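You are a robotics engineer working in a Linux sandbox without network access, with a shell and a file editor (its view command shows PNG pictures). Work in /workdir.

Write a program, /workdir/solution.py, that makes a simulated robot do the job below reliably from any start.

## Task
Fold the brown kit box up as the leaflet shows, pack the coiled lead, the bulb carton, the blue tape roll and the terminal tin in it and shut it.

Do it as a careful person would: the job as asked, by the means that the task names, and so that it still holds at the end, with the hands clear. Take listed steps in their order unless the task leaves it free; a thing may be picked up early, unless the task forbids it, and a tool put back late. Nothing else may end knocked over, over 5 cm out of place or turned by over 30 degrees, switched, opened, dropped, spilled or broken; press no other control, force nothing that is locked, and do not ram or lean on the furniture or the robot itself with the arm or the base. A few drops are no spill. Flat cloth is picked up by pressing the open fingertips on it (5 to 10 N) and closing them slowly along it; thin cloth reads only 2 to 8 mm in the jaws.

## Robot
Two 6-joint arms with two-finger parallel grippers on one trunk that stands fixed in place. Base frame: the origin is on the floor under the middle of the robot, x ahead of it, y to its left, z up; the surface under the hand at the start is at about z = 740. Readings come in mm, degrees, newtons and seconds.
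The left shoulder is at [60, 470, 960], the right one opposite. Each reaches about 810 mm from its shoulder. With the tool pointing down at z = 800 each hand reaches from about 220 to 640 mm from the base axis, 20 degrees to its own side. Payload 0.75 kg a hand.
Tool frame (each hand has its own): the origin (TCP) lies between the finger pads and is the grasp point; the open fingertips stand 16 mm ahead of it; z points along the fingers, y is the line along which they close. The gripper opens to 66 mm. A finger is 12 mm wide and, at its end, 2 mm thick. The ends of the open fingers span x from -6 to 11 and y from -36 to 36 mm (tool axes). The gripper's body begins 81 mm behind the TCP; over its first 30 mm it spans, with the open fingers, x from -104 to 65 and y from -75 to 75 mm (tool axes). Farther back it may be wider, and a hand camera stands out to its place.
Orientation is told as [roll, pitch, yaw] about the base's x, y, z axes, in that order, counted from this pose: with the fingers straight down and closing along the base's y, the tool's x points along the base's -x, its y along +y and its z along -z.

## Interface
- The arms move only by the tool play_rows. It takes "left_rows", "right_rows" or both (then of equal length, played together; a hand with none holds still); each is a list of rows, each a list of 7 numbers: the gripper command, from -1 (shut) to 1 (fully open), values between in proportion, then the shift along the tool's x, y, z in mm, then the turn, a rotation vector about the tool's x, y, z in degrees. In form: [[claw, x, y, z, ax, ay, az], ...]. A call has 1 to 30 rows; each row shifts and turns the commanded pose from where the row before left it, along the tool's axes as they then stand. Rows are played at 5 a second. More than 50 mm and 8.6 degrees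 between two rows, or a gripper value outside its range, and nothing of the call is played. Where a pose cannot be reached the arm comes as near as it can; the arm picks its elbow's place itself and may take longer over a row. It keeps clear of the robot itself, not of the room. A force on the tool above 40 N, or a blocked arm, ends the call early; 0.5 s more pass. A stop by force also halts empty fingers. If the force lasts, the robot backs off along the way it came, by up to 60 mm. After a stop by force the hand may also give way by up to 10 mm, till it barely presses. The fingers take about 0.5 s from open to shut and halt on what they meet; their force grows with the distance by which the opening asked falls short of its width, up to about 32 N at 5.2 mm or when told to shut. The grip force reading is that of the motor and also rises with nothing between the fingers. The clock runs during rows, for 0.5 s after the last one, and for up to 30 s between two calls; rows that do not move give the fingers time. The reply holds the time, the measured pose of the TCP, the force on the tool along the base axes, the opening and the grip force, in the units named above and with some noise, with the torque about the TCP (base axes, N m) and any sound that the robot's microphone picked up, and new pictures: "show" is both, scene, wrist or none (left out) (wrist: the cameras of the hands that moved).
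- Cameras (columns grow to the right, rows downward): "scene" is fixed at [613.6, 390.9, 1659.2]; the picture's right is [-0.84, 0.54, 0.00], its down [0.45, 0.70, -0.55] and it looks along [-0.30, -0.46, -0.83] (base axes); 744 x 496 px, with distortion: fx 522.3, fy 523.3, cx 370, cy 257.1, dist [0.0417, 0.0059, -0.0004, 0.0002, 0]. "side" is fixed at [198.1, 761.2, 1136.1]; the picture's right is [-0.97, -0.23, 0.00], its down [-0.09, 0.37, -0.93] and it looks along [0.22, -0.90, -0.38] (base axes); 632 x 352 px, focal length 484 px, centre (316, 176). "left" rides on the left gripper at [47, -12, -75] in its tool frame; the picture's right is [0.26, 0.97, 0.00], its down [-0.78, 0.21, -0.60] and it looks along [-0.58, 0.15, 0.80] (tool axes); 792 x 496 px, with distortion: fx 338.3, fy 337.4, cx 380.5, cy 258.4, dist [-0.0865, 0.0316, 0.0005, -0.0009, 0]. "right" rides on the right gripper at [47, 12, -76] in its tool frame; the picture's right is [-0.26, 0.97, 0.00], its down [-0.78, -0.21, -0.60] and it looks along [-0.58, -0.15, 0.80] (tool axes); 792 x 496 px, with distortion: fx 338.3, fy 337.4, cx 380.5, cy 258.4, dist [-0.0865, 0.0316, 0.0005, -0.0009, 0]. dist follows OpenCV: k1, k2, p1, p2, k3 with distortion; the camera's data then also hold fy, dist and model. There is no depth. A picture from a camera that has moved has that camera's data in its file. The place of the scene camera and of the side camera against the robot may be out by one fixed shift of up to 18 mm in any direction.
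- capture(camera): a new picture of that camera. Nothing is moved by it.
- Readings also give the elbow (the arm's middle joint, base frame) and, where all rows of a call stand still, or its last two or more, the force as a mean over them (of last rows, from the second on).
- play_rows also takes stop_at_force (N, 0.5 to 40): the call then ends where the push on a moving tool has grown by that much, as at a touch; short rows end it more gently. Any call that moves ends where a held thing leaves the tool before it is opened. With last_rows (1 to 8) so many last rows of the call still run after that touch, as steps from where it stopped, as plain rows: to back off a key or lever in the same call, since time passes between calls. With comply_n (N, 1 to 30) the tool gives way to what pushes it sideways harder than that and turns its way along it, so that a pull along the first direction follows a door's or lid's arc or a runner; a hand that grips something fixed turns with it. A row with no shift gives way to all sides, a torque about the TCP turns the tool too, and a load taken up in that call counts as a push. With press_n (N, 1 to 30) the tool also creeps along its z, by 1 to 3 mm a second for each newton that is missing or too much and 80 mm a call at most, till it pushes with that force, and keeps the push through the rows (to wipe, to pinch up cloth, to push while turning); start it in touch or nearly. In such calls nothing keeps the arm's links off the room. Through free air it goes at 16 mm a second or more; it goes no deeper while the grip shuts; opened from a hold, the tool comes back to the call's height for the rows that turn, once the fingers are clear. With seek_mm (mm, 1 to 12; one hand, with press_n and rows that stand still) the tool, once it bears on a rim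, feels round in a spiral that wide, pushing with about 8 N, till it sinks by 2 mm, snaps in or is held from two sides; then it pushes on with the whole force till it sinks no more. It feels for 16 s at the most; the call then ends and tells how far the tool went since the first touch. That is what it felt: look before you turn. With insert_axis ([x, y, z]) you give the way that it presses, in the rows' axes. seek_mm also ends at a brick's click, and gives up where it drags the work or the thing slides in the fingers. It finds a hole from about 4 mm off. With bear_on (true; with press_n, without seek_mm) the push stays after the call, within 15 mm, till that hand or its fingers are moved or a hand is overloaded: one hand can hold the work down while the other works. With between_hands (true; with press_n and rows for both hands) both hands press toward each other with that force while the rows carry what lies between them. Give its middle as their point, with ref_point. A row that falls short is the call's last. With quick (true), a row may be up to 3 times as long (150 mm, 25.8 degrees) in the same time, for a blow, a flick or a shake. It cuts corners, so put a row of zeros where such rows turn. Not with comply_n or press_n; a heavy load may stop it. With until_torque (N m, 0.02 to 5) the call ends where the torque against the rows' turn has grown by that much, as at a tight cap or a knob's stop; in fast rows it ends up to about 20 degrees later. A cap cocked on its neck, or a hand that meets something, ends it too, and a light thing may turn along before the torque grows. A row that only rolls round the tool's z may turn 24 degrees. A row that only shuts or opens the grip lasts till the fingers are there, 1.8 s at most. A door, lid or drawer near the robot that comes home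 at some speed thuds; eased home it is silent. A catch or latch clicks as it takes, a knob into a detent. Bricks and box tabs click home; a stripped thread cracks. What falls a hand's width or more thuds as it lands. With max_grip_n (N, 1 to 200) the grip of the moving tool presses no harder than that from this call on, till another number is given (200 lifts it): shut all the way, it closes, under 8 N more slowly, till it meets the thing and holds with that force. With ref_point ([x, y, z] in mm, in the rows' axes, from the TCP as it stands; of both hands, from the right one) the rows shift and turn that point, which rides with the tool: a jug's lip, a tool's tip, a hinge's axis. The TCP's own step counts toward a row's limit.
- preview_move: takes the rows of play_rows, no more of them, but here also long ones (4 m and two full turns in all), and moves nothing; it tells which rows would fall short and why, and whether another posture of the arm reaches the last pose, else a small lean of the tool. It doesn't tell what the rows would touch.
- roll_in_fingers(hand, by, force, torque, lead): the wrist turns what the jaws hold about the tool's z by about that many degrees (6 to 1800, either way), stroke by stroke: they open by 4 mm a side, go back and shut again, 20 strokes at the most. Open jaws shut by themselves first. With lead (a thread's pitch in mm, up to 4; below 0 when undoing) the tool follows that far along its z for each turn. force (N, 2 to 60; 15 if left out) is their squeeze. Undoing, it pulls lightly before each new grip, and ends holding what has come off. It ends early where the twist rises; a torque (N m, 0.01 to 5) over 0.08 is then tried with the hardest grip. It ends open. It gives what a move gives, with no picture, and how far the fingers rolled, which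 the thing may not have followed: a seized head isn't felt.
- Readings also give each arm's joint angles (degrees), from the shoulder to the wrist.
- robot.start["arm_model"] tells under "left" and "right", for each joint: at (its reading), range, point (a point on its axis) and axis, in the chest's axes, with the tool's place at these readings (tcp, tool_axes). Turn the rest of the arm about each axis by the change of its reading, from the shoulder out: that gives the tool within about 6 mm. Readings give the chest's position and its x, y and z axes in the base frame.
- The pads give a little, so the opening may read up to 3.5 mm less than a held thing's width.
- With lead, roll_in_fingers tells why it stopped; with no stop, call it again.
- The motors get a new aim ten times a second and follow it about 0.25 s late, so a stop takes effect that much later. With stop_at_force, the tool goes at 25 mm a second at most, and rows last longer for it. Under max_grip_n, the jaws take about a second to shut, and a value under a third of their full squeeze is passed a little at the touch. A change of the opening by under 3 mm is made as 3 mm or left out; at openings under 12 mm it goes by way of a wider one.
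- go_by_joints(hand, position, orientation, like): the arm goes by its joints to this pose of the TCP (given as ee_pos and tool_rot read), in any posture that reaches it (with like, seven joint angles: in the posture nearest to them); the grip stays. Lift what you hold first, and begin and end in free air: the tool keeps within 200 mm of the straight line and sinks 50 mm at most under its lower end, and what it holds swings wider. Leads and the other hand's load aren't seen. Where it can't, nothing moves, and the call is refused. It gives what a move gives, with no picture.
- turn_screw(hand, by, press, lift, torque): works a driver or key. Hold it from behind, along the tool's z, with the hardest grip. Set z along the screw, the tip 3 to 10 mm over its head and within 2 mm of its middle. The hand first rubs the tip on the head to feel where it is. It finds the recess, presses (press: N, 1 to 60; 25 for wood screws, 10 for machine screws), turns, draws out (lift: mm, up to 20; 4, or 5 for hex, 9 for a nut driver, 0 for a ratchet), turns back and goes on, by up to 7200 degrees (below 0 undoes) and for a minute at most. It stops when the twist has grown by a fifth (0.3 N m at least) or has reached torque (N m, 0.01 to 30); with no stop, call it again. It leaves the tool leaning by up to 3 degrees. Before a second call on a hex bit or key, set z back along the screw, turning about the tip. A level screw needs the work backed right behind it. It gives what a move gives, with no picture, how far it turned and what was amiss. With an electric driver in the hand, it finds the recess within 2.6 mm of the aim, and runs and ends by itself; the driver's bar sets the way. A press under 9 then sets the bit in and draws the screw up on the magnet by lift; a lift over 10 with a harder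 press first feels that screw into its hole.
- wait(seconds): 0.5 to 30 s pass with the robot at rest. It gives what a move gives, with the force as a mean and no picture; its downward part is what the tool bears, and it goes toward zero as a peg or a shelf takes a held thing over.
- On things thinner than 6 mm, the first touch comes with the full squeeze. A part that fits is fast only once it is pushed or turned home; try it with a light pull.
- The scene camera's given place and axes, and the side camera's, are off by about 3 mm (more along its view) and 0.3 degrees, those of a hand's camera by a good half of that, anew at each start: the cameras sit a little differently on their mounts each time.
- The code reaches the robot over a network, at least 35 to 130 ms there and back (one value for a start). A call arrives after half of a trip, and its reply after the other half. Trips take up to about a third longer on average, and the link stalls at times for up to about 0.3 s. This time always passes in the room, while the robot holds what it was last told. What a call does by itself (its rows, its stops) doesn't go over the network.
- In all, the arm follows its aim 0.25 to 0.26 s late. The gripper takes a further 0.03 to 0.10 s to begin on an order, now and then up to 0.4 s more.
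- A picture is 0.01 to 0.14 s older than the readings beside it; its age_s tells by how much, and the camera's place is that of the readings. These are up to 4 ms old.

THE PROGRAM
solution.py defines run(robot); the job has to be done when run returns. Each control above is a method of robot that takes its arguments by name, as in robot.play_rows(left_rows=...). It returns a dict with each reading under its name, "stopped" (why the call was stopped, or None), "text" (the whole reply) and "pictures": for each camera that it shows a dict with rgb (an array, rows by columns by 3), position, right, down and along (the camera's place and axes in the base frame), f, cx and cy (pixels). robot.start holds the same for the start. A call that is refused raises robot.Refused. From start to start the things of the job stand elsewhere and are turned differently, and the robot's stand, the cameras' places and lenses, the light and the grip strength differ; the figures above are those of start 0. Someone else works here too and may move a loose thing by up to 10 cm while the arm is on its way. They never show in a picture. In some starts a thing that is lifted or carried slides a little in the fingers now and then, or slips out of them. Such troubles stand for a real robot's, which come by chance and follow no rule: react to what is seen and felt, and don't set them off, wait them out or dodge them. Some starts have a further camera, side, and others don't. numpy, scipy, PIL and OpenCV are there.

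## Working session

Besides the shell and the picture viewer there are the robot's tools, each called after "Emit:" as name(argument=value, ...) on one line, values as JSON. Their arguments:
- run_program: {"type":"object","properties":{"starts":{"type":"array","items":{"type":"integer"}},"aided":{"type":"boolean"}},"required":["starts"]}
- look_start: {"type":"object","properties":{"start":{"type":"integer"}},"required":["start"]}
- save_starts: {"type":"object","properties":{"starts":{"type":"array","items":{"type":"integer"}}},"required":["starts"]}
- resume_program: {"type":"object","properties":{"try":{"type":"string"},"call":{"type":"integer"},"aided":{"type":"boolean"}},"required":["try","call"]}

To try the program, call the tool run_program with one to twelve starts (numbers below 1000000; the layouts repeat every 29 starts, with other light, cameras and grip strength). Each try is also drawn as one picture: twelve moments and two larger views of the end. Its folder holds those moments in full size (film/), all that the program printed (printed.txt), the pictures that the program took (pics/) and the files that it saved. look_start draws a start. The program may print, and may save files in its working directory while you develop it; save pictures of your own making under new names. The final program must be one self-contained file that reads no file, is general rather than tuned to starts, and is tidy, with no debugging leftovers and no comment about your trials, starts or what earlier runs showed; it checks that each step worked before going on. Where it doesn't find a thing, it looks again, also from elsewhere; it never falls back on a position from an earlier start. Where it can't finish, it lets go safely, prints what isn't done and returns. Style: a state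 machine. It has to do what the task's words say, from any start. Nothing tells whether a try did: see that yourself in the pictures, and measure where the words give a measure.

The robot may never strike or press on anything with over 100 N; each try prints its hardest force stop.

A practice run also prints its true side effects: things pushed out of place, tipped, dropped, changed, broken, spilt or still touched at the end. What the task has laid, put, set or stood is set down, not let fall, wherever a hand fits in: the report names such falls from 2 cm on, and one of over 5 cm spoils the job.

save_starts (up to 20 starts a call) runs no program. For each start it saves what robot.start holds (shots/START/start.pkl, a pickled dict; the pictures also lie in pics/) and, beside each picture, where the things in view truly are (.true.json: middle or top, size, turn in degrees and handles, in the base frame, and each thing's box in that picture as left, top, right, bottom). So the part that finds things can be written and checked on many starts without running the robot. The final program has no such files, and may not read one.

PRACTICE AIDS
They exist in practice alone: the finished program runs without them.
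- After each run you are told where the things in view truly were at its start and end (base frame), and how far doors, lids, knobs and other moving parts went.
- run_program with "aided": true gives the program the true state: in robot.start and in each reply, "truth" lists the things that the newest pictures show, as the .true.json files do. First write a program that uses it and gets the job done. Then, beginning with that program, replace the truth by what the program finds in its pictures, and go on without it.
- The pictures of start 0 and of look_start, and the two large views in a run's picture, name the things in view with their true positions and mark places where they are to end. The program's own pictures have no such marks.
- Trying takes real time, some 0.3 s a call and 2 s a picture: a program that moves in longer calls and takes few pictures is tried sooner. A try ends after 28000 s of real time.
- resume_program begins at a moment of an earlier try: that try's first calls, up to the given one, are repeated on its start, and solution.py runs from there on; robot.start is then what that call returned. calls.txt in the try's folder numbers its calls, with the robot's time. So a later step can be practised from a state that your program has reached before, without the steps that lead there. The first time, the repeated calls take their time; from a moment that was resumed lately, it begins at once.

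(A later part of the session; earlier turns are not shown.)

View /workdir/work/s.png

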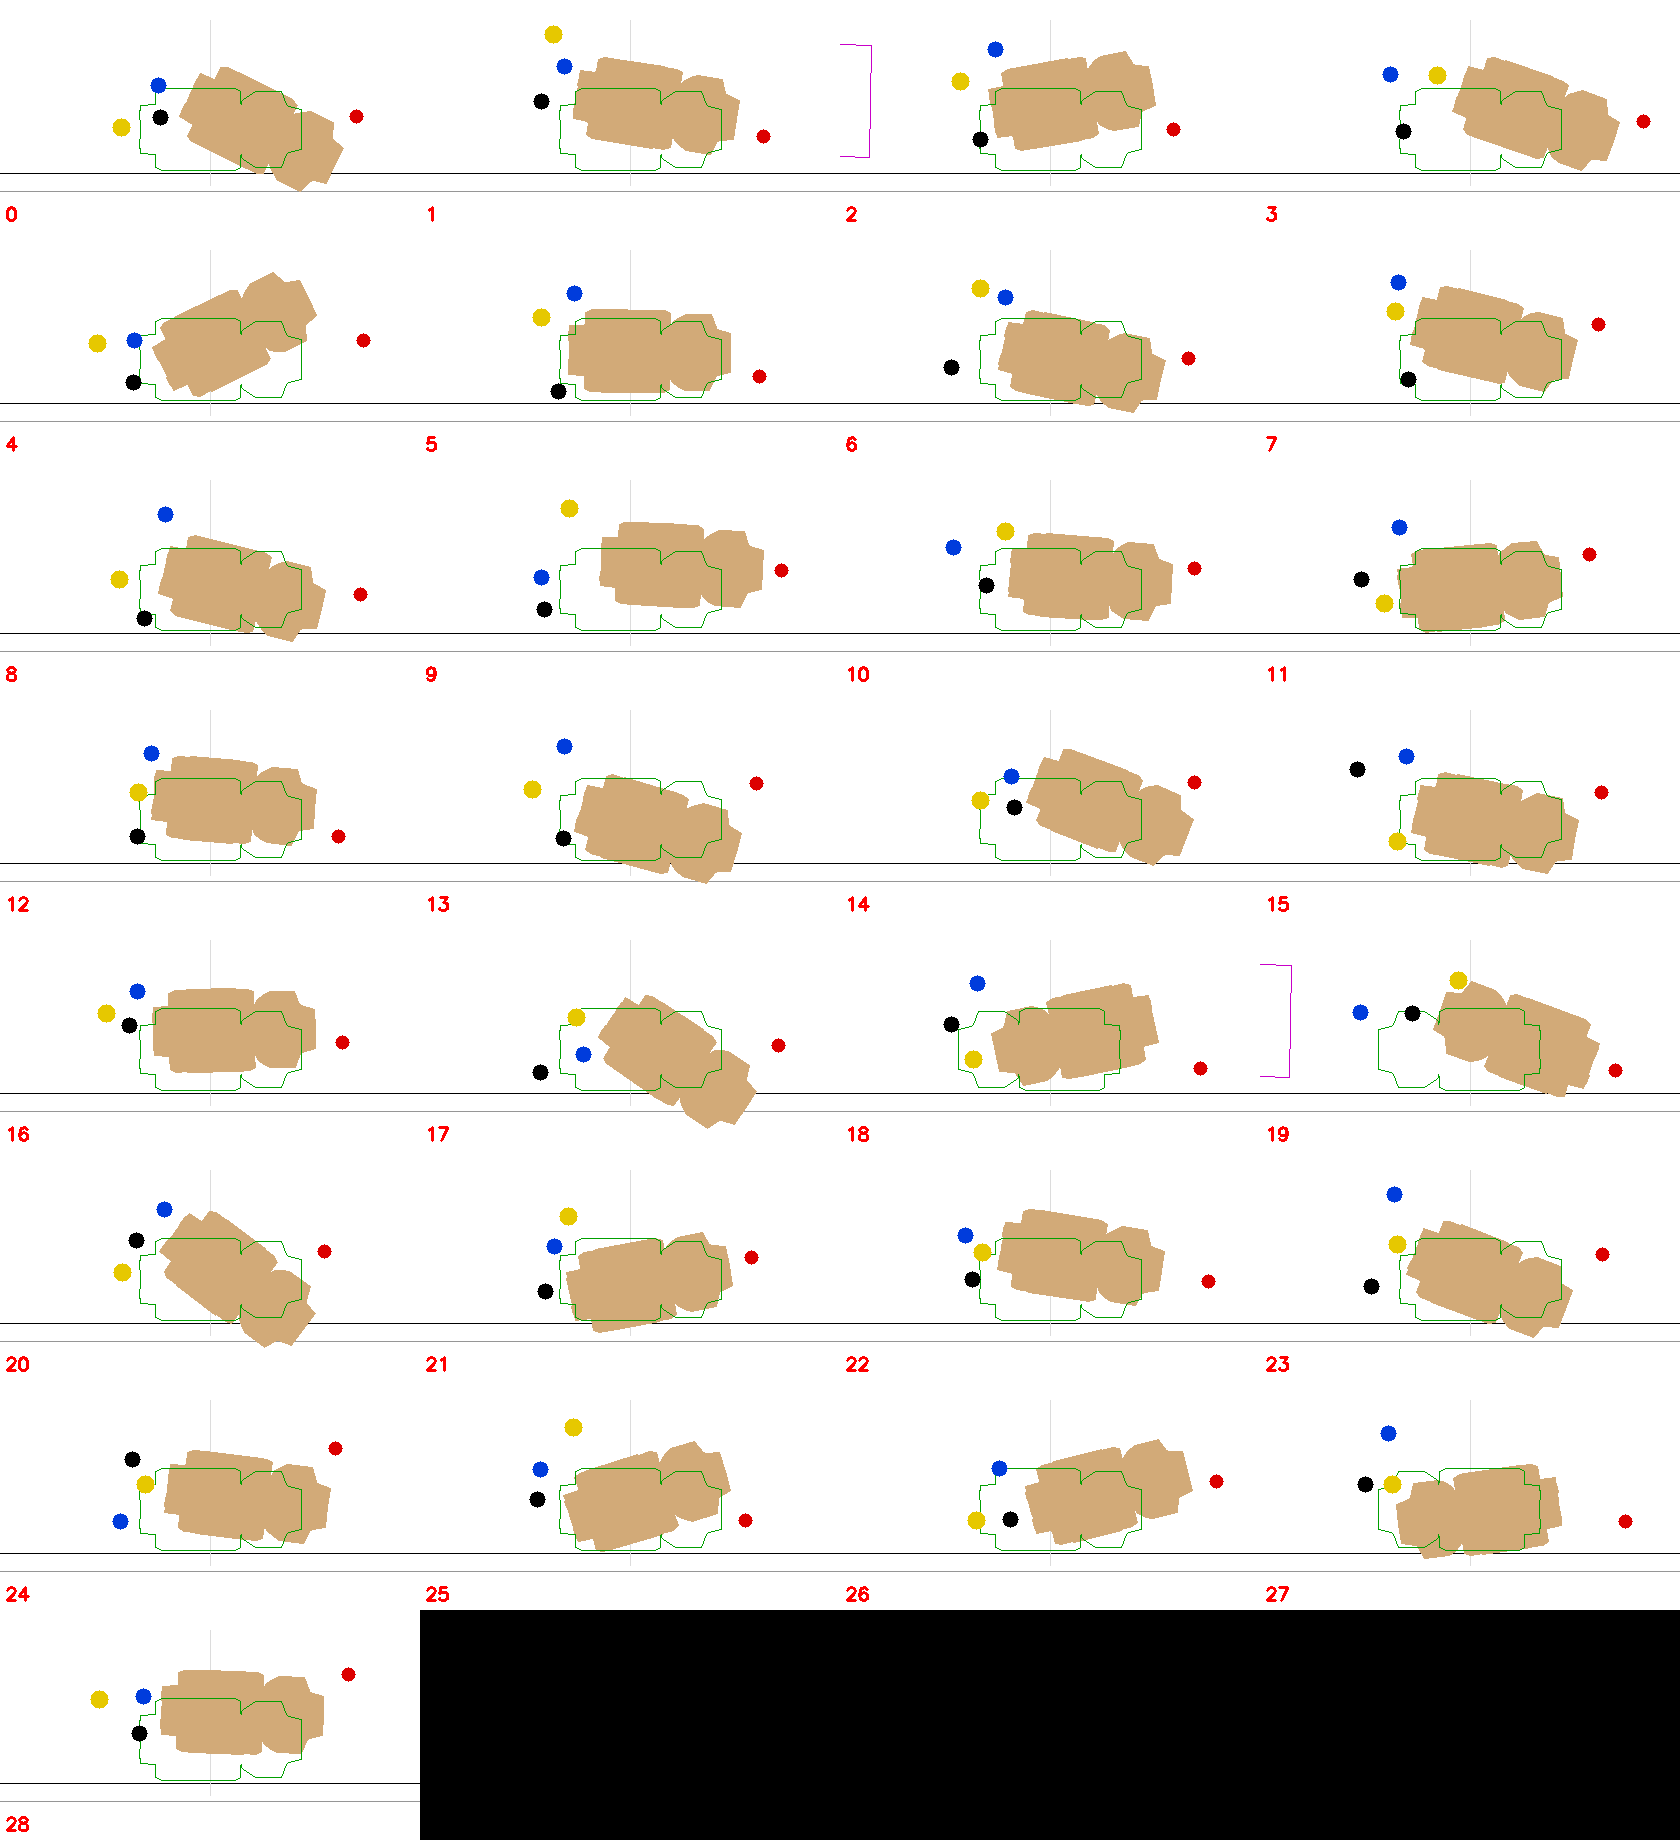

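```bash
cd /workdir; ls; ls src work runs; wc -l src/*.py work/*.py; cat src/a_core.py
```

```text
pics
runs
shots
solution.py
src
start0
work
runs:
003_start5
004_start10
004_start12
004_start5
005_start5
006_start5
007_start5
008_start5
009_start5
010_start5
011_start5
012_start5
013_start5
014_start5
015_start5
016_start5
017_start5

src:
a_core.py
b_box.py
c_vision.py
t_task.py

work:
a.png
build.py
cal.pkl
cal2.pkl
cal3.py
dev.py
dry.py
e1.py
e10.py
e11.py
e12.py
e13.py
e2.py
e3.py
e4.py
e5.py
e6.py
e7.py
e8.py
e9.py
env.py
errm.py
flat.py
fric.py
geo.py
geom.py
hm.py
lay.py
lib0.py
ortho.py
plat.py
refine.py
s.png
sheet.py
stiff.py
t.py
template.png
tips.py
vs.py
  246 src/a_core.py
   42 src/b_box.py
  158 src/c_vision.py
   39 src/t_task.py
   10 work/build.py
   19 work/cal3.py
   54 work/dev.py
   32 work/dry.py
   23 work/e1.py
    8 work/e10.py
   13 work/e11.py
   24 work/e12.py
   23 work/e13.py
   29 work/e2.py
   19 work/e3.py
   25 work/e4.py
   16 work/e5.py
   28 work/e6.py
   18 work/e7.py
   24 work/e8.py
   25 work/e9.py
   11 work/env.py
   33 work/errm.py
   70 work/flat.py
   37 work/fric.py
   15 work/geo.py
   83 work/geom.py
   20 work/hm.py
   20 work/lay.py
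  102 work/lib0.py
   18 work/ortho.py
    8 work/plat.py
   36 work/refine.py
   13 work/sheet.py
   16 work/stiff.py
    4 work/t.py
   33 work/tips.py
    7 work/vs.py
 1401 total
import math

import cv2
import numpy as np
from scipy.ndimage import map_coordinates
from scipy.spatial.transform import Rotation

# ---------------------------------------------------------------- geometry (mm, degrees)

inv = np.linalg.inv
norm = np.linalg.norm
UP = np.array([0.0, 0.0, 1.0])


def vec(*v):
    return np.array(v, float)


def unit(v):
    return np.asarray(v, float) / norm(v)


def cosd(a):
    return math.cos(math.radians(a))


def sind(a):
    return math.sin(math.radians(a))


def atand(y, x):
    return math.degrees(math.atan2(y, x))


def wrap(a):
    return (a + 180.0) % 360.0 - 180.0


def rx(a):
    return np.array([[1, 0, 0], [0, cosd(a), -sind(a)], [0, sind(a), cosd(a)]])


def ry(a):
    return np.array([[cosd(a), 0, sind(a)], [0, 1, 0], [-sind(a), 0, cosd(a)]])


def rz(a):
    return np.array([[cosd(a), -sind(a), 0], [sind(a), cosd(a), 0], [0, 0, 1]])


def turn(v):
    return cv2.Rodrigues(np.radians(np.asarray(v, float)))[0]


def turn_of(R):
    return Rotation.from_matrix(R).as_rotvec(degrees=True)


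def pose(p, R=None):
    T = np.eye(4)
    T[:3, 3] = p
    if R is not None:
        T[:3, :3] = R
    return T


def apply(T, points):
    return np.asarray(points, float) @ T[:3, :3].T + T[:3, 3]


def shifted(T, *v):
    return pose(vec(*v)) @ T


def blend(A, B, s):
    return pose(A[:3, 3] + s * (B[:3, 3] - A[:3, 3]), A[:3, :3] @ turn(s * turn_of(A[:3, :3].T @ B[:3, :3])))


def robust_fit(residuals, x, spread, scale, rounds=5):
    """Gauss-Newton with Cauchy weights; spread is the prior's deviation of each unknown from 0."""
    x = np.array(x, float)
    prior = 1.0 / np.asarray(spread, float) ** 2
    for k in range(rounds):
        r = residuals(x)
        J = np.stack([(residuals(x + d) - r) * 1e3 for d in np.eye(len(x)) * 1e-3], 1)
        w = 1.0 / (1.0 + (r / (scale * max(1, 3 - k))) ** 2)
        H = J.T @ (J * w[:, None]) + np.diag(prior)
        x -= np.linalg.solve(H, J.T @ (w * r) + prior * x)
    return x, residuals(x), np.sqrt(np.diag(inv(H)))


# ---------------------------------------------------------------- the arms

HANDS = ("left", "right")
SIGN = {"left": -1.0, "right": 1.0}
JOINT_MIN = vec(-175, -104, 2, -175, -105, -175)
JOINT_MAX = vec(175, 70, 178, 175, 126, 175)
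UPPER_ARM, FOREARM, WRIST_TO_TCP = vec(60, 0, 300), 300.0, 199.7
TIP = pose([4, 0, 16])  # the middle between the finger ends; all hand poses below are of this point
OPEN = 66.0


def shoulder(hand):
    return vec(60, -470 * SIGN[hand], 960)


def forward(hand, q):
    s = SIGN[hand]
    base = rz(s * q[0])
    fore = base @ ry(q[1] + q[2])
    R = fore @ rz(s * q[3]) @ ry(q[4]) @ rz(s * q[5])
    wrist = shoulder(hand) + base @ ry(q[1]) @ UPPER_ARM + fore[:, 2] * FOREARM
    return pose(wrist + R[:, 2] * WRIST_TO_TCP, R) @ TIP


def inverse(hand, T):
    """Joint angles for a hand pose, and their margin to the nearest limit."""
    s, upper, lean = SIGN[hand], norm(UPPER_ARM), atand(UPPER_ARM[0], UPPER_ARM[2])
    d = apply(T, -TIP[:3, 3] - UP * WRIST_TO_TCP) - shoulder(hand)
    yaw, reach = atand(d[1], d[0]), norm(d)
    bend = math.degrees(math.acos(np.clip((reach ** 2 - upper ** 2 - FOREARM ** 2) / (2 * upper * FOREARM), -1, 1)))
    lift = atand(norm(d[:2]), d[2]) - atand(FOREARM * sind(bend), upper + FOREARM * cosd(bend)) - lean
    M = (rz(yaw) @ ry(lift + bend + lean)).T @ T[:3, :3]
    q = vec(s * yaw, lift, bend + lean, s * atand(M[1, 2], M[0, 2]),
            atand(norm(M[:2, 2]), M[2, 2]), s * atand(M[2, 1], -M[2, 0]))
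    return q, min((q - JOINT_MIN).min(), (JOINT_MAX - q).min(), (upper + FOREARM - reach) / 2, q[4] - 3)


def read_pose(reply, hand):
    R = Rotation.from_euler("xyz", reply[hand + "_tool_rot"], degrees=True).as_matrix() @ np.diag([-1.0, 1.0, -1.0])
    return pose(reply[hand + "_ee_pos"], R) @ TIP


class Trouble(Exception):
    """A step didn't go as planned."""


class Arm:
    """One arm: its calibration, its aim, and the command that makes up for the joints' friction."""

    FRICTION = vec(0.05, 0.75, 0.6, 0.2, 0.3, 0.2)  # degrees of lag in each joint
    STIFFNESS = vec(1.3, 5.5, 4.0, 0.4, 0.9, 0.3)  # N m a degree

    def __init__(self, hand, reply):
        self.hand = hand
        self.offset = np.zeros(6)  # true joint angles less their readings
        self.mount = np.eye(4)  # true camera pose in the frame of the given one
        self.lag = vec(0, 0.5, 0, 0, 0.15, 0)  # readings less the command, friction aside
        self.slack = np.zeros(6)  # which way each joint last moved, from -1 to 1
        self.push = np.zeros(3)  # the force that the hand is to exert at its aim, in N
        self.gap = min(OPEN, reply[hand + "_gripper_width"])
        self.note(reply)
        self.restart(self.reading)

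    def note(self, reply):
        self.reading = read_pose(reply, self.hand)
        self.q = inverse(self.hand, self.reading)[0]
        self.width = reply[self.hand + "_gripper_width"]

    def restart(self, sent):
        self.sent, self.aim, self.q_aim = sent, self.at, self.q.copy()

    @property
    def at(self):
        return forward(self.hand, self.q + self.offset)

    def row(self, aim, gap, nudge=None):
        q, margin = inverse(self.hand, aim)
        if margin < 0.3:
            raise Trouble(f"the {self.hand} hand can't reach {np.round(aim[:3, 3])}")
        q -= self.offset
        self.slack = np.clip(self.slack + (q - self.q_aim if nudge is None else nudge) / 0.15, -1, 1)
        lead = self.FRICTION * self.slack - self.lag
        if self.push.any():
            levers = np.array([forward(self.hand, q + d)[:3, 3] for d in np.eye(6) * 0.01]) - forward(self.hand, q)[:3, 3]
            lead += levers @ self.push * 5.73 / self.STIFFNESS
        sent = forward(self.hand, np.clip(q + lead, JOINT_MIN + 0.2, JOINT_MAX - 0.2))
        step = TIP @ inv(self.sent) @ sent @ inv(TIP)
        self.sent, self.aim, self.q_aim, self.gap = sent, aim, q, gap
        return [2 * gap / OPEN - 1, *step[:3, 3].tolist(), *turn_of(step[:3, :3]).tolist()]


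class Rig:
    """Both arms, moved by true hand poses."""

    def __init__(self, robot):
        self.robot, self.reply = robot, robot.start
        self.arm = {h: Arm(h, robot.start) for h in HANDS}
        self.sounds = []

    def note(self, reply):
        self.reply = reply
        for arm in self.arm.values():
            arm.note(reply)
        return reply

    def send(self, rows, **options):
        reply = self.note(self.robot.play_rows(**{h + "_rows": r for h, r in rows.items()}, **options))
        if reply["stopped"]:
            for h in rows:
                self.arm[h].restart(self.arm[h].reading)
            raise Trouble(reply["stopped"])
        return reply

    def move(self, speed=25.0, spin=6.0, gaps=None, **ways):
        """Moves the hands through their lists of poses, in step if the lists are equally long."""
        ways = {h: [self.arm[h].aim] + (w if isinstance(w, list) else [w]) for h, w in ways.items()}
        legs = max(len(w) for w in ways.values()) - 1
        for w in ways.values():
            w += [w[-1]] * (legs + 1 - len(w))
        rows = {h: [] for h in ways}
        for k in range(legs):
            n = max(max(norm(w[k + 1][:3, 3] - w[k][:3, 3]) / speed,
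                        norm(turn_of(w[k][:3, :3].T @ w[k + 1][:3, :3])) / spin) for w in ways.values())
            n = max(1, math.ceil(n - 1e-6))
            for h, w in ways.items():
                gap = (gaps or {}).get(h, self.arm[h].gap)
                rows[h] += [self.arm[h].row(blend(w[k], w[k + 1], (i + 1) / n), gap) for i in range(n)]
        for i in range(0, len(next(iter(rows.values()))), 30):
            self.send({h: r[i:i + 30] for h, r in rows.items()})

    def grip(self, hand, gap, rows=3, **options):
        self.arm[hand].gap = gap
        return self.send({hand: [[2 * gap / OPEN - 1] + [0.0] * 6] * rows}, **options)

    def miss(self, hand):
        return self.arm[hand].at[:3, 3] - self.arm[hand].aim[:3, 3]

    def settle(self, *hands, within=1.0, tries=5):
        """Corrects the command till the hands stand at their aims."""
        for _ in range(tries):
            rows = {}
            for h in hands:
                arm = self.arm[h]
                if norm(self.miss(h)) > within:
                    short = arm.q_aim - arm.q
                    short[abs(short) < vec(0.03, 0.04, 0.05, 0.1, 0.1, 0.3)] = 0
                    arm.lag -= 0.6 * np.clip(short, -2, 2)
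                    rows[h] = [arm.row(arm.aim, arm.gap, short), [2 * arm.gap / OPEN - 1] + [0.0] * 6]
            if not rows:
                break
            self.send(rows)

    def picture(self, camera):
        shot = self.robot.capture(camera=camera)["pictures"][camera]
        return View(camera, shot, self.arm.get(camera))
```

```bash
cd /workdir; cat src/b_box.py src/c_vision.py src/t_task.py
```

```text
# ---------------------------------------------------------------- the box
# Its frame lies under the middle of the base, y toward the lid. Every panel is described as it lies in the flat blank.


def mirrored(half):
    return half + [(-x, y) for x, y in half[::-1]]


def box_panels():
    """For each panel its parent, a point on its crease, its outward direction and its outline."""
    panels = {
        "base": (None, None, None, mirrored([(86.25, -85.7), (86.25, 85.5)])),
        "front": ("base", (0, -85.7), (0, -1), mirrored([(87, -85.7), (87, -138.3)])),
        "top": ("front", (0, -138.3), (0, -1), mirrored([(84, -138.3), (83.3, -144)])),
        "inner": ("top", (0, -144), (0, -1), mirrored([(83.3, -144), (80.5, -193.3), (64, -193.3), (62, -195.8),
                                                      (32, -195.8), (30, -193.3)])),
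        "back": ("base", (0, 85.5), (0, 1), mirrored([(86, 85.5), (86, 138.1)])),
        "lid": ("back", (0, 138.1), (0, 1), mirrored([(82.3, 138.1), (82.3, 300.8)])),
        "flap": ("lid", (0, 300.8), (0, 1), mirrored([(77.2, 300.8), (65.5, 344.5)]))}
    wing = [(82.3, 144), (92, 146.5), (101, 153), (114.9, 171), (126.4, 193.3), (126.4, 277.3), (82.3, 294.6)]
    ear = [(88.5, 82.6), (136.3, 82.6), (136.3, 122), (126.5, 141.6), (88.5, 141.6)]
    for s in (1, -1):
        panels["side", s] = ("base", (s * 86.25, 0), (s, 0),
                             [(s * 86.25, -82.6), (s * 137.8, -82.6), (s * 137.8, 82.6), (s * 86.25, 82.6)])
        panels["wing", s] = ("lid", (s * 82.3, 0), (s, 0), [(s * x, y) for x, y in wing])
        for t in (1, -1):
            panels["ear", s, t] = (("side", s), (0, t * 82.6), (0, t), [(s * x, t * y) for x, y in ear])
    return panels


PANELS = box_panels()


def folded(name, angles):
    """The motion that takes a panel from the flat blank to its place at these crease angles."""
    parent, point, outward, _ = PANELS[name]
    if parent is None:
        return np.eye(4)
    point = vec(*point, CARD / 2)
    return folded(parent, angles) @ pose(point, turn(np.cross([*outward, 0], UP) * angles.get(name, 0))) @ pose(-point)


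# ---------------------------------------------------------------- pictures

TABLE_Z = 740.0
CARD = 1.5


class View:
    """One picture with its camera."""

    def __init__(self, name, shot, arm=None):
        self.name, self.rgb = name, np.asarray(shot["rgb"])
        self.smooth = cv2.GaussianBlur(self.rgb.astype(np.float32), (0, 0), 0.8)
        self.focal = vec(shot["f"], shot.get("fy", shot["f"]))
        self.centre = vec(shot["cx"], shot["cy"])
        self.dist = np.array(shot.get("dist", [0.0] * 5), float)
        u, _, v = np.linalg.svd(np.column_stack([shot["right"], shot["down"], shot["along"]]))
        self.pose = self.given = pose(shot["position"], u @ v)
        if arm:
            self.on_hand = pose(CAMERA_PLACE[name], (inv(arm.reading) @ self.given)[:3, :3])
            self.q = inverse(name, self.given @ inv(self.on_hand))[0]
            self.pose = forward(name, self.q + arm.offset) @ self.on_hand @ arm.mount

    def project(self, points, camera=None):
        camera = self.pose if camera is None else camera
        X = (np.asarray(points, float) - camera[:3, 3]) @ camera[:3, :3]
        depth = np.maximum(X[..., 2], 1e-3)
        x, y = np.clip(X[..., 0] / depth, -3, 3), np.clip(X[..., 1] / depth, -3, 3)
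        k1, k2, p1, p2 = self.dist[:4]
        r = np.minimum(x * x + y * y, 2.5)
        k = 1 + k1 * r + k2 * r * r
        return np.stack([x * k + 2 * p1 * x * y + p2 * (r + 2 * x * x),
                         y * k + p1 * (r + 2 * y * y) + 2 * p2 * x * y], -1) * self.focal + self.centre

    def colours(self, uv):
        return np.stack([map_coordinates(self.smooth[..., k], [uv[..., 1], uv[..., 0]], order=1) for k in range(3)], -1)


HALF_OUTLINE = [(0, -193.3), (30, -193.3), (32, -195.8), (62, -195.8), (64, -193.3), (80.5, -193.3), (83.3, -143.1),
                (88.5, -141.3), (126.5, -141.3), (136.3, -122), (136.3, -83), (137.8, -82), (137.8, 82), (136.3, 83),
                (136.3, 122), (126.5, 142), (88.5, 142), (82.5, 144), (92, 146.5), (101, 153), (114.9, 171), (126.4, 193.3),
                (126.4, 277.3), (82.2, 294.6), (77.2, 300.8), (65.5, 344.5), (0, 344.5)]


def outline_samples():
    points, normals = [], []
    for a, b in zip(np.array(HALF_OUTLINE[:-1]), np.array(HALF_OUTLINE[1:])):
        if norm(b - a) > 14:
            t = unit(b - a)
            for d in np.linspace(3, norm(b - a) - 3, int(norm(b - a) / 6)):
                for side in (1, -1):
                    points.append([side * (a[0] + d * t[0]), a[1] + d * t[1], CARD])
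                    normals.append([side * t[1], -t[0], 0])
    return np.array(points), np.array(normals)


OUTLINE, OUTWARD = outline_samples()


def find_outline(view, camera, reach):
    """Where the flat blank's outline really is, for a camera pose in the blank's frame."""
    uv = view.project(OUTLINE, camera)
    along = view.project(OUTLINE + np.cross(UP, OUTWARD), camera) - uv
    across = along[:, ::-1] * [1, -1] / (norm(along, axis=1)[:, None] + 1e-9)
    across *= np.sign((across * (view.project(OUTLINE + OUTWARD, camera) - uv)).sum(1))[:, None]
    steps = np.arange(-reach - 3, reach + 3.01, 0.5)
    colour = view.colours(uv[:, None] + across[:, None] * steps[:, None])
    brown, light = colour[..., 0] - colour[..., 2], colour.mean(-1)
    tint = brown / (light + 1)
    fall = (brown[:, :-4] - brown[:, 4:])[:, 4:-4]
    fall[(light[:, :-12] < 50) | (light[:, 12:] < 50) | (tint[:, :-12] - tint[:, 12:] < 0.17)] = 0
    k, i = np.clip(fall.argmax(1), 1, fall.shape[1] - 2), np.arange(len(uv))
    a, b, c = fall[i, k - 1], fall[i, k], fall[i, k + 1]
    found = (b > 9) & (b >= a) & (b >= c) & (a > 0) & (c > 0)
    offset = steps[k + 6] + 0.25 * (a - c) / (a - 2 * b + c - 1e-9)
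    return OUTLINE[found], (uv + across * offset[:, None])[found], across[found]


def nudge(x):
    return pose(x[:3], turn(x[3:6]))


def lock_on(view, camera, reaches=(50, 30, 15, 8, 4)):
    """Fits a camera's pose in the blank's frame to the blank's outline."""
    x = np.zeros(6)
    for reach in reaches:
        points, uv, across = find_outline(view, camera @ nudge(x), reach)
        x, r, _ = robust_fit(lambda x: ((view.project(points, camera @ nudge(x)) - uv) * across).sum(1),
                             x, [20] * 3 + [4] * 3, max(0.6, reach / 6))
    good = abs(r) < 1.5
    return points[good], uv[good], across[good]


def calibrate(rig, views, box):
    """Fits the joints' offsets, the cameras' mounts and the blank's pose to pictures of the flat blank."""
    edges = [lock_on(v, inv(box) @ v.pose) for v in views]
    shifts = {h: np.median([mount_from_fingers(v)[0] for v in views if v.name == h], 0) for h in HANDS}

    def unpack(x):
        parts = {h: (x[12 * k:12 * k + 6], pose(shifts[h]) @ nudge(x[12 * k + 6:12 * k + 12])) for k, h in enumerate(HANDS)}
        return parts, box @ pose([x[24], x[25], 0], rz(x[26]))

    def residuals(x):
        parts, blank = unpack(x)
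        out = []
        for v, (points, uv, across) in zip(views, edges):
            offset, mount = parts[v.name]
            camera = inv(blank) @ forward(v.name, v.q + offset) @ v.on_hand @ mount
            out.append(((v.project(points, camera) - uv) * across).sum(1) / 3)
        return np.concatenate(out)

    x, r, _ = robust_fit(residuals, np.zeros(27), ([1.5] * 6 + [0.4] * 3 + [0.2] * 3) * 2 + [20, 20, 3], 0.5, 7)
    parts, box = unpack(x)
    for h in HANDS:
        arm = rig.arm[h]
        arm.offset, arm.mount = parts[h]
        arm.aim = forward(h, arm.q_aim + arm.offset)
    return box, 3 * np.median(abs(r)), [len(e[0]) for e in edges]



CAMERA_PLACE = {"left": vec(43.2, -12.3, -90.8), "right": vec(43.2, 12.3, -90.8)}
# The silhouette of an open finger: for each edge its ends and its outward direction (y to be signed by finger).
FINGER_EDGES = [((-4.6, 32.5, -2), (-18.3, 36.2, -40), (-1, 0, 0)),
                ((-3.7, 32.5, -0.8), (3.7, 32.5, -0.8), (0, -1, 1)),
                ((5.7, 35.4, -3), (12.6, 47.7, -35), (1, 0, 0))]


def finger_edges(view, camera, reach, model=FINGER_EDGES):
    points, outward = [], []
    for a, b, out in model:
        for side in (1, -1):
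            for s in np.linspace(0, 1, 8):
                flip = vec(1, side, 1)
                points.append((vec(*a) + s * (vec(*b) - a)) * flip)
                outward.append((unit(vec(*b) - a) * flip, vec(*out) * flip))
    points, outward = np.array(points), np.array(outward)
    uv = view.project(points, camera)
    along = view.project(points + outward[:, 0], camera) - uv
    across = along[:, ::-1] * [1, -1] / norm(along, axis=1)[:, None]
    across *= np.sign((across * (view.project(points + outward[:, 1], camera) - uv)).sum(1))[:, None]
    steps = np.arange(-reach, reach + 0.01, 0.5)
    light = view.colours(uv[:, None] + across[:, None] * steps[:, None]).max(-1)
    rise = (light[:, 4:] - light[:, :-4]) * (light[:, :-4] < 70)
    k = rise.argmax(1)
    found = rise.max(1) > 15
    return points[found], (uv + across * steps[k + 2][:, None])[found], across[found], found


def mount_from_fingers(view):
    """The shift of a hand camera on its mount, from where it sees its open fingers."""
    x = np.zeros(3)
    for reach in (25, 12, 5):
        points, uv, across, _ = finger_edges(view, view.on_hand @ pose(x), reach)
        x, r, _ = robust_fit(lambda x: ((view.project(points, view.on_hand @ pose(x)) - uv) * across).sum(1),
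                             x, [3] * 3, reach / 5)
    return x, r


def hand_pose(point, along, closing=None, camera=None):
    """A hand pose from the fingers' direction and either their closing line or the camera's side."""
    z = unit(along)
    y = np.cross(z, camera) if closing is None else np.asarray(closing, float)
    y = unit(y - z * (y @ z))
    return pose(point, np.column_stack([np.cross(y, z), y, z]))


def toward(heading, dip):
    return vec(cosd(heading) * cosd(dip), sind(heading) * cosd(dip), -sind(dip))


def park(hand):
    return hand_pose([330, -400 * SIGN[hand], 980], -UP, camera=[-1, 0, 0])


def survey_poses(hand, target):
    s = SIGN[hand]
    heading = atand(*(target - shoulder(hand))[1::-1])
    for out, side, roll, distance in ((10, 25, 70, 270), (35, 15, -20, 230), (5, 0, -50, 300), (-5, -25, -110, 250),
                                      (25, -25, 20, 240)):
        R = rz(heading) @ ry(-out) @ rx(s * side) @ rz(s * roll) @ np.diag([-1.0, 1.0, -1.0])
        T = pose(target - R @ (unit([-0.35, 0, 0.93]) * distance + CAMERA_PLACE[hand]), R)
        while inverse(hand, T)[1] < 5 or apply(T, [-125, 0, -130])[0] > 650:
            T = shifted(T, *(-5 * toward(heading, 0)))
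        yield T


def survey(rig, box):
    views = []
    for hand, other in (HANDS, HANDS[::-1]):
        rig.move(**{other: park(other)})
        for T in survey_poses(hand, apply(box, [0, 40, 0])):
            rig.move(**{hand: T})
            rig.grip(hand, OPEN)
            views.append(rig.picture(hand))
    return calibrate(rig, views, box)
```

```bash
cd /workdir; cat work/dev.py work/build.py work/vs.py work/env.py work/geom.py work/dry.py
```

```text
# ================================================================ DEV
import pickle, os, base64, time
np.set_printoptions(precision=1, suppress=True, linewidth=200)
_LOG = open("dev.txt", "w")
def log(*a): print(*a, file=_LOG, flush=True)
ABBR = {"left side": "LS", "right side": "RS", "left front ear": "LFE", "right front ear": "RFE", "left back ear": "LBE", "right back ear": "RBE",
        "front wall": "FW", "wall top": "WT", "inner wall": "IW", "back wall": "BW", "lid": "LID", "lid flap": "FL", "left lid wing": "LW", "right lid wing": "RW"}
class Spy:
    def __init__(s, robot):
        s.robot, s.start, s.n, s.th, s.rec = robot, robot.start, CALL0, {}, []
        s.Refused = robot.Refused
        s.see(robot.start)
    def see(s, r):
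        for t in r.get("truth", []): s.th[t["name"]] = dict(t, n=s.n)
    def __getattr__(s, k):
        def f(**kw):
            r = getattr(s.robot, k)(**kw); s.n += 1; s.see(r)
            for key, val in r.items():
                if "sound" in key or "heard" in key: log("   SOUND", s.n, key, val)
            if r.get("stopped"): log("   STOPPED", s.n, r["stopped"])
            s.rec.append((s.n, k, kw, {a: b for a, b in r.items() if a != "pictures"}))
            return r
        return f
    def angles(s):
        t = s.th.get("brown kit box", {})
        return f"box {t.get('centre')} {t.get('yaw')} tilt {t.get('tilt')} | " + " ".join(f"{a}={s.th['brown kit box ' + n]['now']:.0f}" + ("" if s.th['brown kit box ' + n]['n'] == s.n else "?") for n, a in ABBR.items() if 'brown kit box ' + n in s.th and s.th['brown kit box ' + n]['now'])
def true_box(rig):
    t = rig.robot.th["brown kit box"]; return pose([*t["centre"][:2], TABLE_Z], rz(t["yaw"]))
def show(rig, tag, *cams, box=None):
    for c in cams:
        v = rig.picture(c); os.makedirs("v", exist_ok=True)
        n = rig.robot.n
        cv2.imwrite(f"v/{n:04d}_{tag}_{c}.png".replace(" ", "_"), v.rgb[:, :, ::-1])
    B = inv(box) if box is not None else np.eye(4)
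    log(f"[{rig.robot.n}] {tag}:", rig.robot.angles())
    if box is not None:
        log("      ", *[f"{h[0].upper()} at {(B @ rig.arm[h].at)[:3, 3]} miss {B[:3, :3] @ rig.miss(h)} F {np.array(rig.reply[h + '_contact_force'])} w {rig.arm[h].width}" for h in HANDS if norm((B @ rig.arm[h].at)[:3, 3]) < 330])
def checkpoint(rig, name, **data):
    pickle.dump(dict(call=rig.robot.n, reply=dict({k: v for k, v in rig.reply.items() if k != 'pictures'}, truth=list(rig.robot.th.values())), arms={h: dict(a.__dict__) for h, a in rig.arm.items()}, data=data), open(f"ck_{name}.pkl", "wb"))
    log("CHECKPOINT", name, rig.robot.n)
def begin(robot):
    global RIG
    RIG = rig = Rig(Spy(robot))
    if not STATE: return rig, None
    st = pickle.loads(base64.b64decode(STATE))
    for h, a in rig.arm.items(): a.__dict__.update(st["arms"][h])
    return rig, st["data"]
def finish(rig): pickle.dump(rig.robot.rec, open("rec.pkl", "wb"))
KEYS = {"left side": ("side", -1), "right side": ("side", 1), "left front ear": ("ear", -1, -1), "right front ear": ("ear", 1, -1), "left back ear": ("ear", -1, 1), "right back ear": ("ear", 1, 1),
        "front wall": "front", "wall top": "top", "inner wall": "inner", "back wall": "back", "lid": "lid", "lid flap": "flap", "left lid wing": ("wing", -1), "right lid wing": ("wing", 1)}
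def true_angles(rig):
    return {k: rig.robot.th["brown kit box " + n]["now"] for n, k in KEYS.items() if "brown kit box " + n in rig.robot.th}
"""build.py EXPERIMENT [runs/NNN/ck_name.pkl]"""
import sys,glob,base64,pickle
src=''.join(open(f).read() for f in sorted(glob.glob('/workdir/src/[a-y]_*.py')))
st='';call=0
if len(sys.argv)>2:
    raw=open(sys.argv[2],'rb').read(); st=base64.b64encode(raw).decode(); call=pickle.loads(raw)['call']
    print('resume',sys.argv[2].split('/')[-2],'call',call)
src+=f'\nSTATE={st!r}\nCALL0={call}\n'+open('/workdir/work/dev.py').read()+open(sys.argv[1]).read()
compile(src,'solution.py','exec')
open('/workdir/solution.py','w').write(src)
"""vs.py RUN [pattern] [cols] [scale] [from] [to]: sheet of the v/ pictures"""
import sys,glob,os
from sheet import sheet
a=sys.argv[1:]+[None]*6
run=sorted(glob.glob('/workdir/runs/*'+(a[0] if a[0]!='last' else '')+'*'))[-1]
f=sorted(glob.glob(run+'/v/*'+(a[1] or '')+'*'))[int(a[4] or 0):int(a[5] or 999)]
sheet(f,'/workdir/work/s.png',int(a[2] or 3),float(a[3] or 0.7),[os.path.basename(x)[:-4] for x in f])
import sys,pickle,glob,json,os
exec(''.join(open(f).read() for f in sorted(glob.glob('/workdir/src/[a-y]_*.py'))))
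from sheet import sheet
np.set_printoptions(precision=1,suppress=True,linewidth=200)
def start(i): return pickle.load(open(f'/workdir/shots/{i}/start.pkl','rb'))
def truth0(i):
    th={}
    for f in glob.glob(f'/workdir/shots/{i}/pics/000_*.true.json'):
        for t in json.load(open(f))['things']: th[t['name']]=t
    return th
exec(open('/workdir/work/geom.py').read())
"""offline clearance model (needs src loaded)"""
from scipy.spatial import ConvexHull
def _box(x0,x1,y0,y1,z0,z1): return np.array([[x,y,z] for x in (x0,x1) for y in (y0,y1) for z in (z0,z1)],float)
def hand_parts(hand,gap):
    g=gap/2; parts={}
    for s in (1,-1):
        parts['f%+d'%s]=np.array([(x,s*(g+y),z) for x,y,z in [(-6,0,0),(4,0,0),(-6,1.5,0),(4,1.5,0),(-29,2,-62),(20,2,-62),(-29,28,-62),(20,28,-62),(-23,2,-88),(15,2,-88),(-23,28,-88),(15,28,-88)]],float)
    parts['rail']=_box(-32,15,-75,75,-118,-88)
    c=-12 if hand=='left' else 12
    parts['cam']=np.vstack([_box(40,61,c-11,c+11,-110,-87),_box(15,40,c-5,c+5,-106,-98)])
    parts['dummy']=np.vstack([_box(-108,-60,-24,24,-155,-108),_box(-60,-40,-17,17,-150,-120)])
    parts['body']=_box(-44,22,-25,25,-235,-118)
    return parts
def cloud(V,step=5.0):
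    H=ConvexHull(V); out=[]
    for tri in H.simplices:
        a,b,c=V[tri]; n=int(max(norm(a-b),norm(b-c),norm(c-a))/step)+1
        i,j=np.meshgrid(range(n+1),range(n+1)); m=i+j<=n
        out.append(a+(b-a)*i[m][:,None]/n+(c-a)*j[m][:,None]/n)
    P=np.vstack(out); _,k=np.unique(np.round(P/ (step*0.6)),axis=0,return_index=True)
    return np.vstack([V,P[k]])
_C={}
def hand_model(hand,gap):
    key=(hand,round(gap))
    if key not in _C:
        parts=hand_parts(hand,round(gap)); _C[key]={k:(cloud(V,3 if k[0]=='f' else 7),ConvexHull(V).equations) for k,V in parts.items()}
    return _C[key]
def sd_convex(P,eq): return (P@eq[:,:3].T+eq[:,3]).max(1)
def panel_cloud(name,step=3.0):
    if name not in _C:
        poly=np.array(PANELS[name][3],np.float32); lo,hi=poly.min(0),poly.max(0)
        P=[(x,y) for x in np.arange(lo[0],hi[0],step) for y in np.arange(lo[1],hi[1],step) if cv2.pointPolygonTest(poly,(float(x),float(y)),False)>0]
        for a,b in zip(poly,np.roll(poly,1,0)): P+=list(np.linspace(a,b,int(norm(a-b)/2)+2))
        _C[name]=np.column_stack([np.array(P),np.full(len(P),0.75)])
    return _C[name]
PLAT=ConvexHull(_box(-300,180,-700,700,790,833)).equations
def table_eq(edge): return ConvexHull(_box(edge,900,-700,900,700,740)).equations
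LEAF=ConvexHull(_box(650,800,-380,120,740,1005)).equations
def clear(hand,T,gap,box=None,angles=None,other=None,edge=240,limit=6.0):
    """all (what, part, distance) under limit"""
    out=[]; M=hand_model(hand,gap); Ti=inv(T); tab=table_eq(edge)
    for k,(P,eq) in M.items():
        W=apply(T,P)
        for n,e in (('table',tab),('plat',PLAT),('leaf',LEAF)):
            d=sd_convex(W,e).min()
            if d<limit: out.append((n,k,round(d,1)))
        if other is not None:
            oh,oT,og=other; Q=apply(inv(oT),W)
            for ok,(_,oe) in hand_model(oh,og).items():
                d=sd_convex(Q,oe).min()
                if d<limit+6: out.append(('other.'+ok,k,round(d,1)))
    if box is not None:
        for name in PANELS:
            Q=apply(Ti@box@folded(name,angles),panel_cloud(name))
            for k,(P,eq) in M.items():
                d=sd_convex(Q,eq).min()-0.75
                if d<limit: out.append((name,k,round(d,1)))
    return out
def draw(box,angles,hands,eye,target=None,size=(520,420),f=900,extra=()):
    target=apply(box,[0,0,30]) if target is None else np.array(target,float); eye=target+np.array(eye,float)
    z=unit(target-eye); x=unit(np.cross(z,UP if abs(z[2])<0.99 else [1,0,0])); y=np.cross(z,x); R=np.column_stack([x,y,z])
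    faces=[]
    for name in PANELS:
        P=apply(box@folded(name,angles),np.column_stack([PANELS[name][3],np.full(len(PANELS[name][3]),0.75)]))
        for i in range(1,len(P)-1): faces.append((P[[0,i,i+1]],(110,165,205)))
    for h,T,g in hands:
        for k,V in hand_parts(h,g).items():
            for tri in ConvexHull(V).simplices: faces.append((apply(T,V[tri]),(200,120,90) if h=='left' else (90,170,90)))
    for V,col in [(_box(240,800,-500,500,730,739.5),(225,225,225)),(_box(140,180,-500,500,790,833),(120,120,120))]+list(extra):
        for tri in ConvexHull(V).simplices: faces.append((V[tri],col))
    im=np.full((size[1],size[0],3),255,np.uint8); zb=np.zeros(size[::-1]); 
    for P,col in faces:
        X=(P-eye)@R
        if X[:,2].min()<20: continue
        uv=X[:,:2]/X[:,2:]*f+np.array(size)/2
        lo=np.clip(np.floor(uv.min(0)).astype(int),0,size); hi=np.clip(np.ceil(uv.max(0)).astype(int)+1,0,size)
        A=np.column_stack([uv,np.ones(3)])
        if (hi<=lo).any() or abs(np.linalg.det(A))<1e-6: continue
        u,v=np.meshgrid(np.arange(lo[0],hi[0]),np.arange(lo[1],hi[1])); w=np.stack([u,v,np.ones_like(u)],-1)@inv(A)
        iz=w@(1/X[:,2]); m=(w.min(-1)>=-1e-6)&(iz>zb[lo[1]:hi[1],lo[0]:hi[0]])
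        n=unit(np.cross(P[1]-P[0],P[2]-P[0])); sh=0.5+0.5*abs(n@unit([0.35,0.5,0.8]))
        zb[lo[1]:hi[1],lo[0]:hi[0]][m]=iz[m]; im[lo[1]:hi[1],lo[0]:hi[0]][m]=np.array(col)*sh
    return im
"""dry.py: runs solution.py against an ideal robot (no physics); reports reach failures and room/hand clearances"""
import sys,os,pickle,glob
os.makedirs('/tmp/dry',exist_ok=True); src=open('/workdir/solution.py').read(); os.chdir('/tmp/dry')
G={}; exec(compile(src,'solution.py','exec'),G); exec(open('/workdir/work/geom.py').read(),G); globals().update({k:v for k,v in G.items() if k[0]!='_'})
class Fake:
    class Refused(Exception): pass
    def __init__(s,start): s.start=start; s.r=dict(start); s.T={h:read_pose(start,h)@inv(TIP) for h in HANDS}; s.gap={h:start[h+'_gripper_width'] for h in HANDS}; s.n=0; s.t=0; s.rig=None; s.seen={}
    def reply(s):
        for h in HANDS:
            s.r[h+'_ee_pos']=s.T[h][:3,3].tolist(); s.r[h+'_tool_rot']=Rotation.from_matrix(s.T[h][:3,:3]@np.diag([-1.,1,-1])).as_euler('xyz',degrees=True).tolist(); s.r[h+'_gripper_width']=s.gap[h]
        s.r['stopped']=None; return dict(s.r)
    def play_rows(s,**kw):
        s.n+=1; n=max(len(kw.get(h+'_rows',[])) for h in HANDS); s.t+=0.2*n+0.7; worst={}
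        for i in range(n):
            for h in HANDS:
                if h+'_rows' in kw:
                    r=kw[h+'_rows'][i]; assert norm(r[1:4])<50 and norm(r[4:])<8.6,r
                    s.T[h]=s.T[h]@pose(r[1:4],turn(r[4:])); s.gap[h]=(r[0]+1)*33
            A={h:forward(h,inverse(h,s.T[h]@TIP)[0]+G['RIG'].arm[h].offset) for h in HANDS}
            for h,o in (HANDS,HANDS[::-1]):
                if h+'_rows' in kw and (i%2 or i==n-1):
                    for w,k,d in clear(h,A[h],s.gap[h],other=(o,A[o],s.gap[o]),limit=4):
                        if not (w=='table' and k[0]=='f'): worst[h[0]+'.'+k+'~'+w]=min(d,worst.get(h[0]+'.'+k+'~'+w,99))
        if worst: G['log']('   DRY',{k:float(v) for k,v in worst.items()})
        return s.reply()
    def wait(s,seconds): s.t+=seconds; return s.reply()
    def capture(s,camera): return {'pictures':{camera:s.start['pictures'][camera]}}
st=pickle.load(open('/workdir/shots/5/start.pkl','rb'))
if len(sys.argv)>1:
    rec=pickle.load(open(sys.argv[1],'rb')); st=dict(st,**rec['reply'])
try: G['run'](Fake(st))
finally: print(''.join(l[:int(os.environ.get('W',150))].rstrip('\n')+'\n' for l in open('dev.txt') if 'DRY' in l or l[0]=='[' and os.environ.get('ALL') or l[0] not in '[ '))
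```

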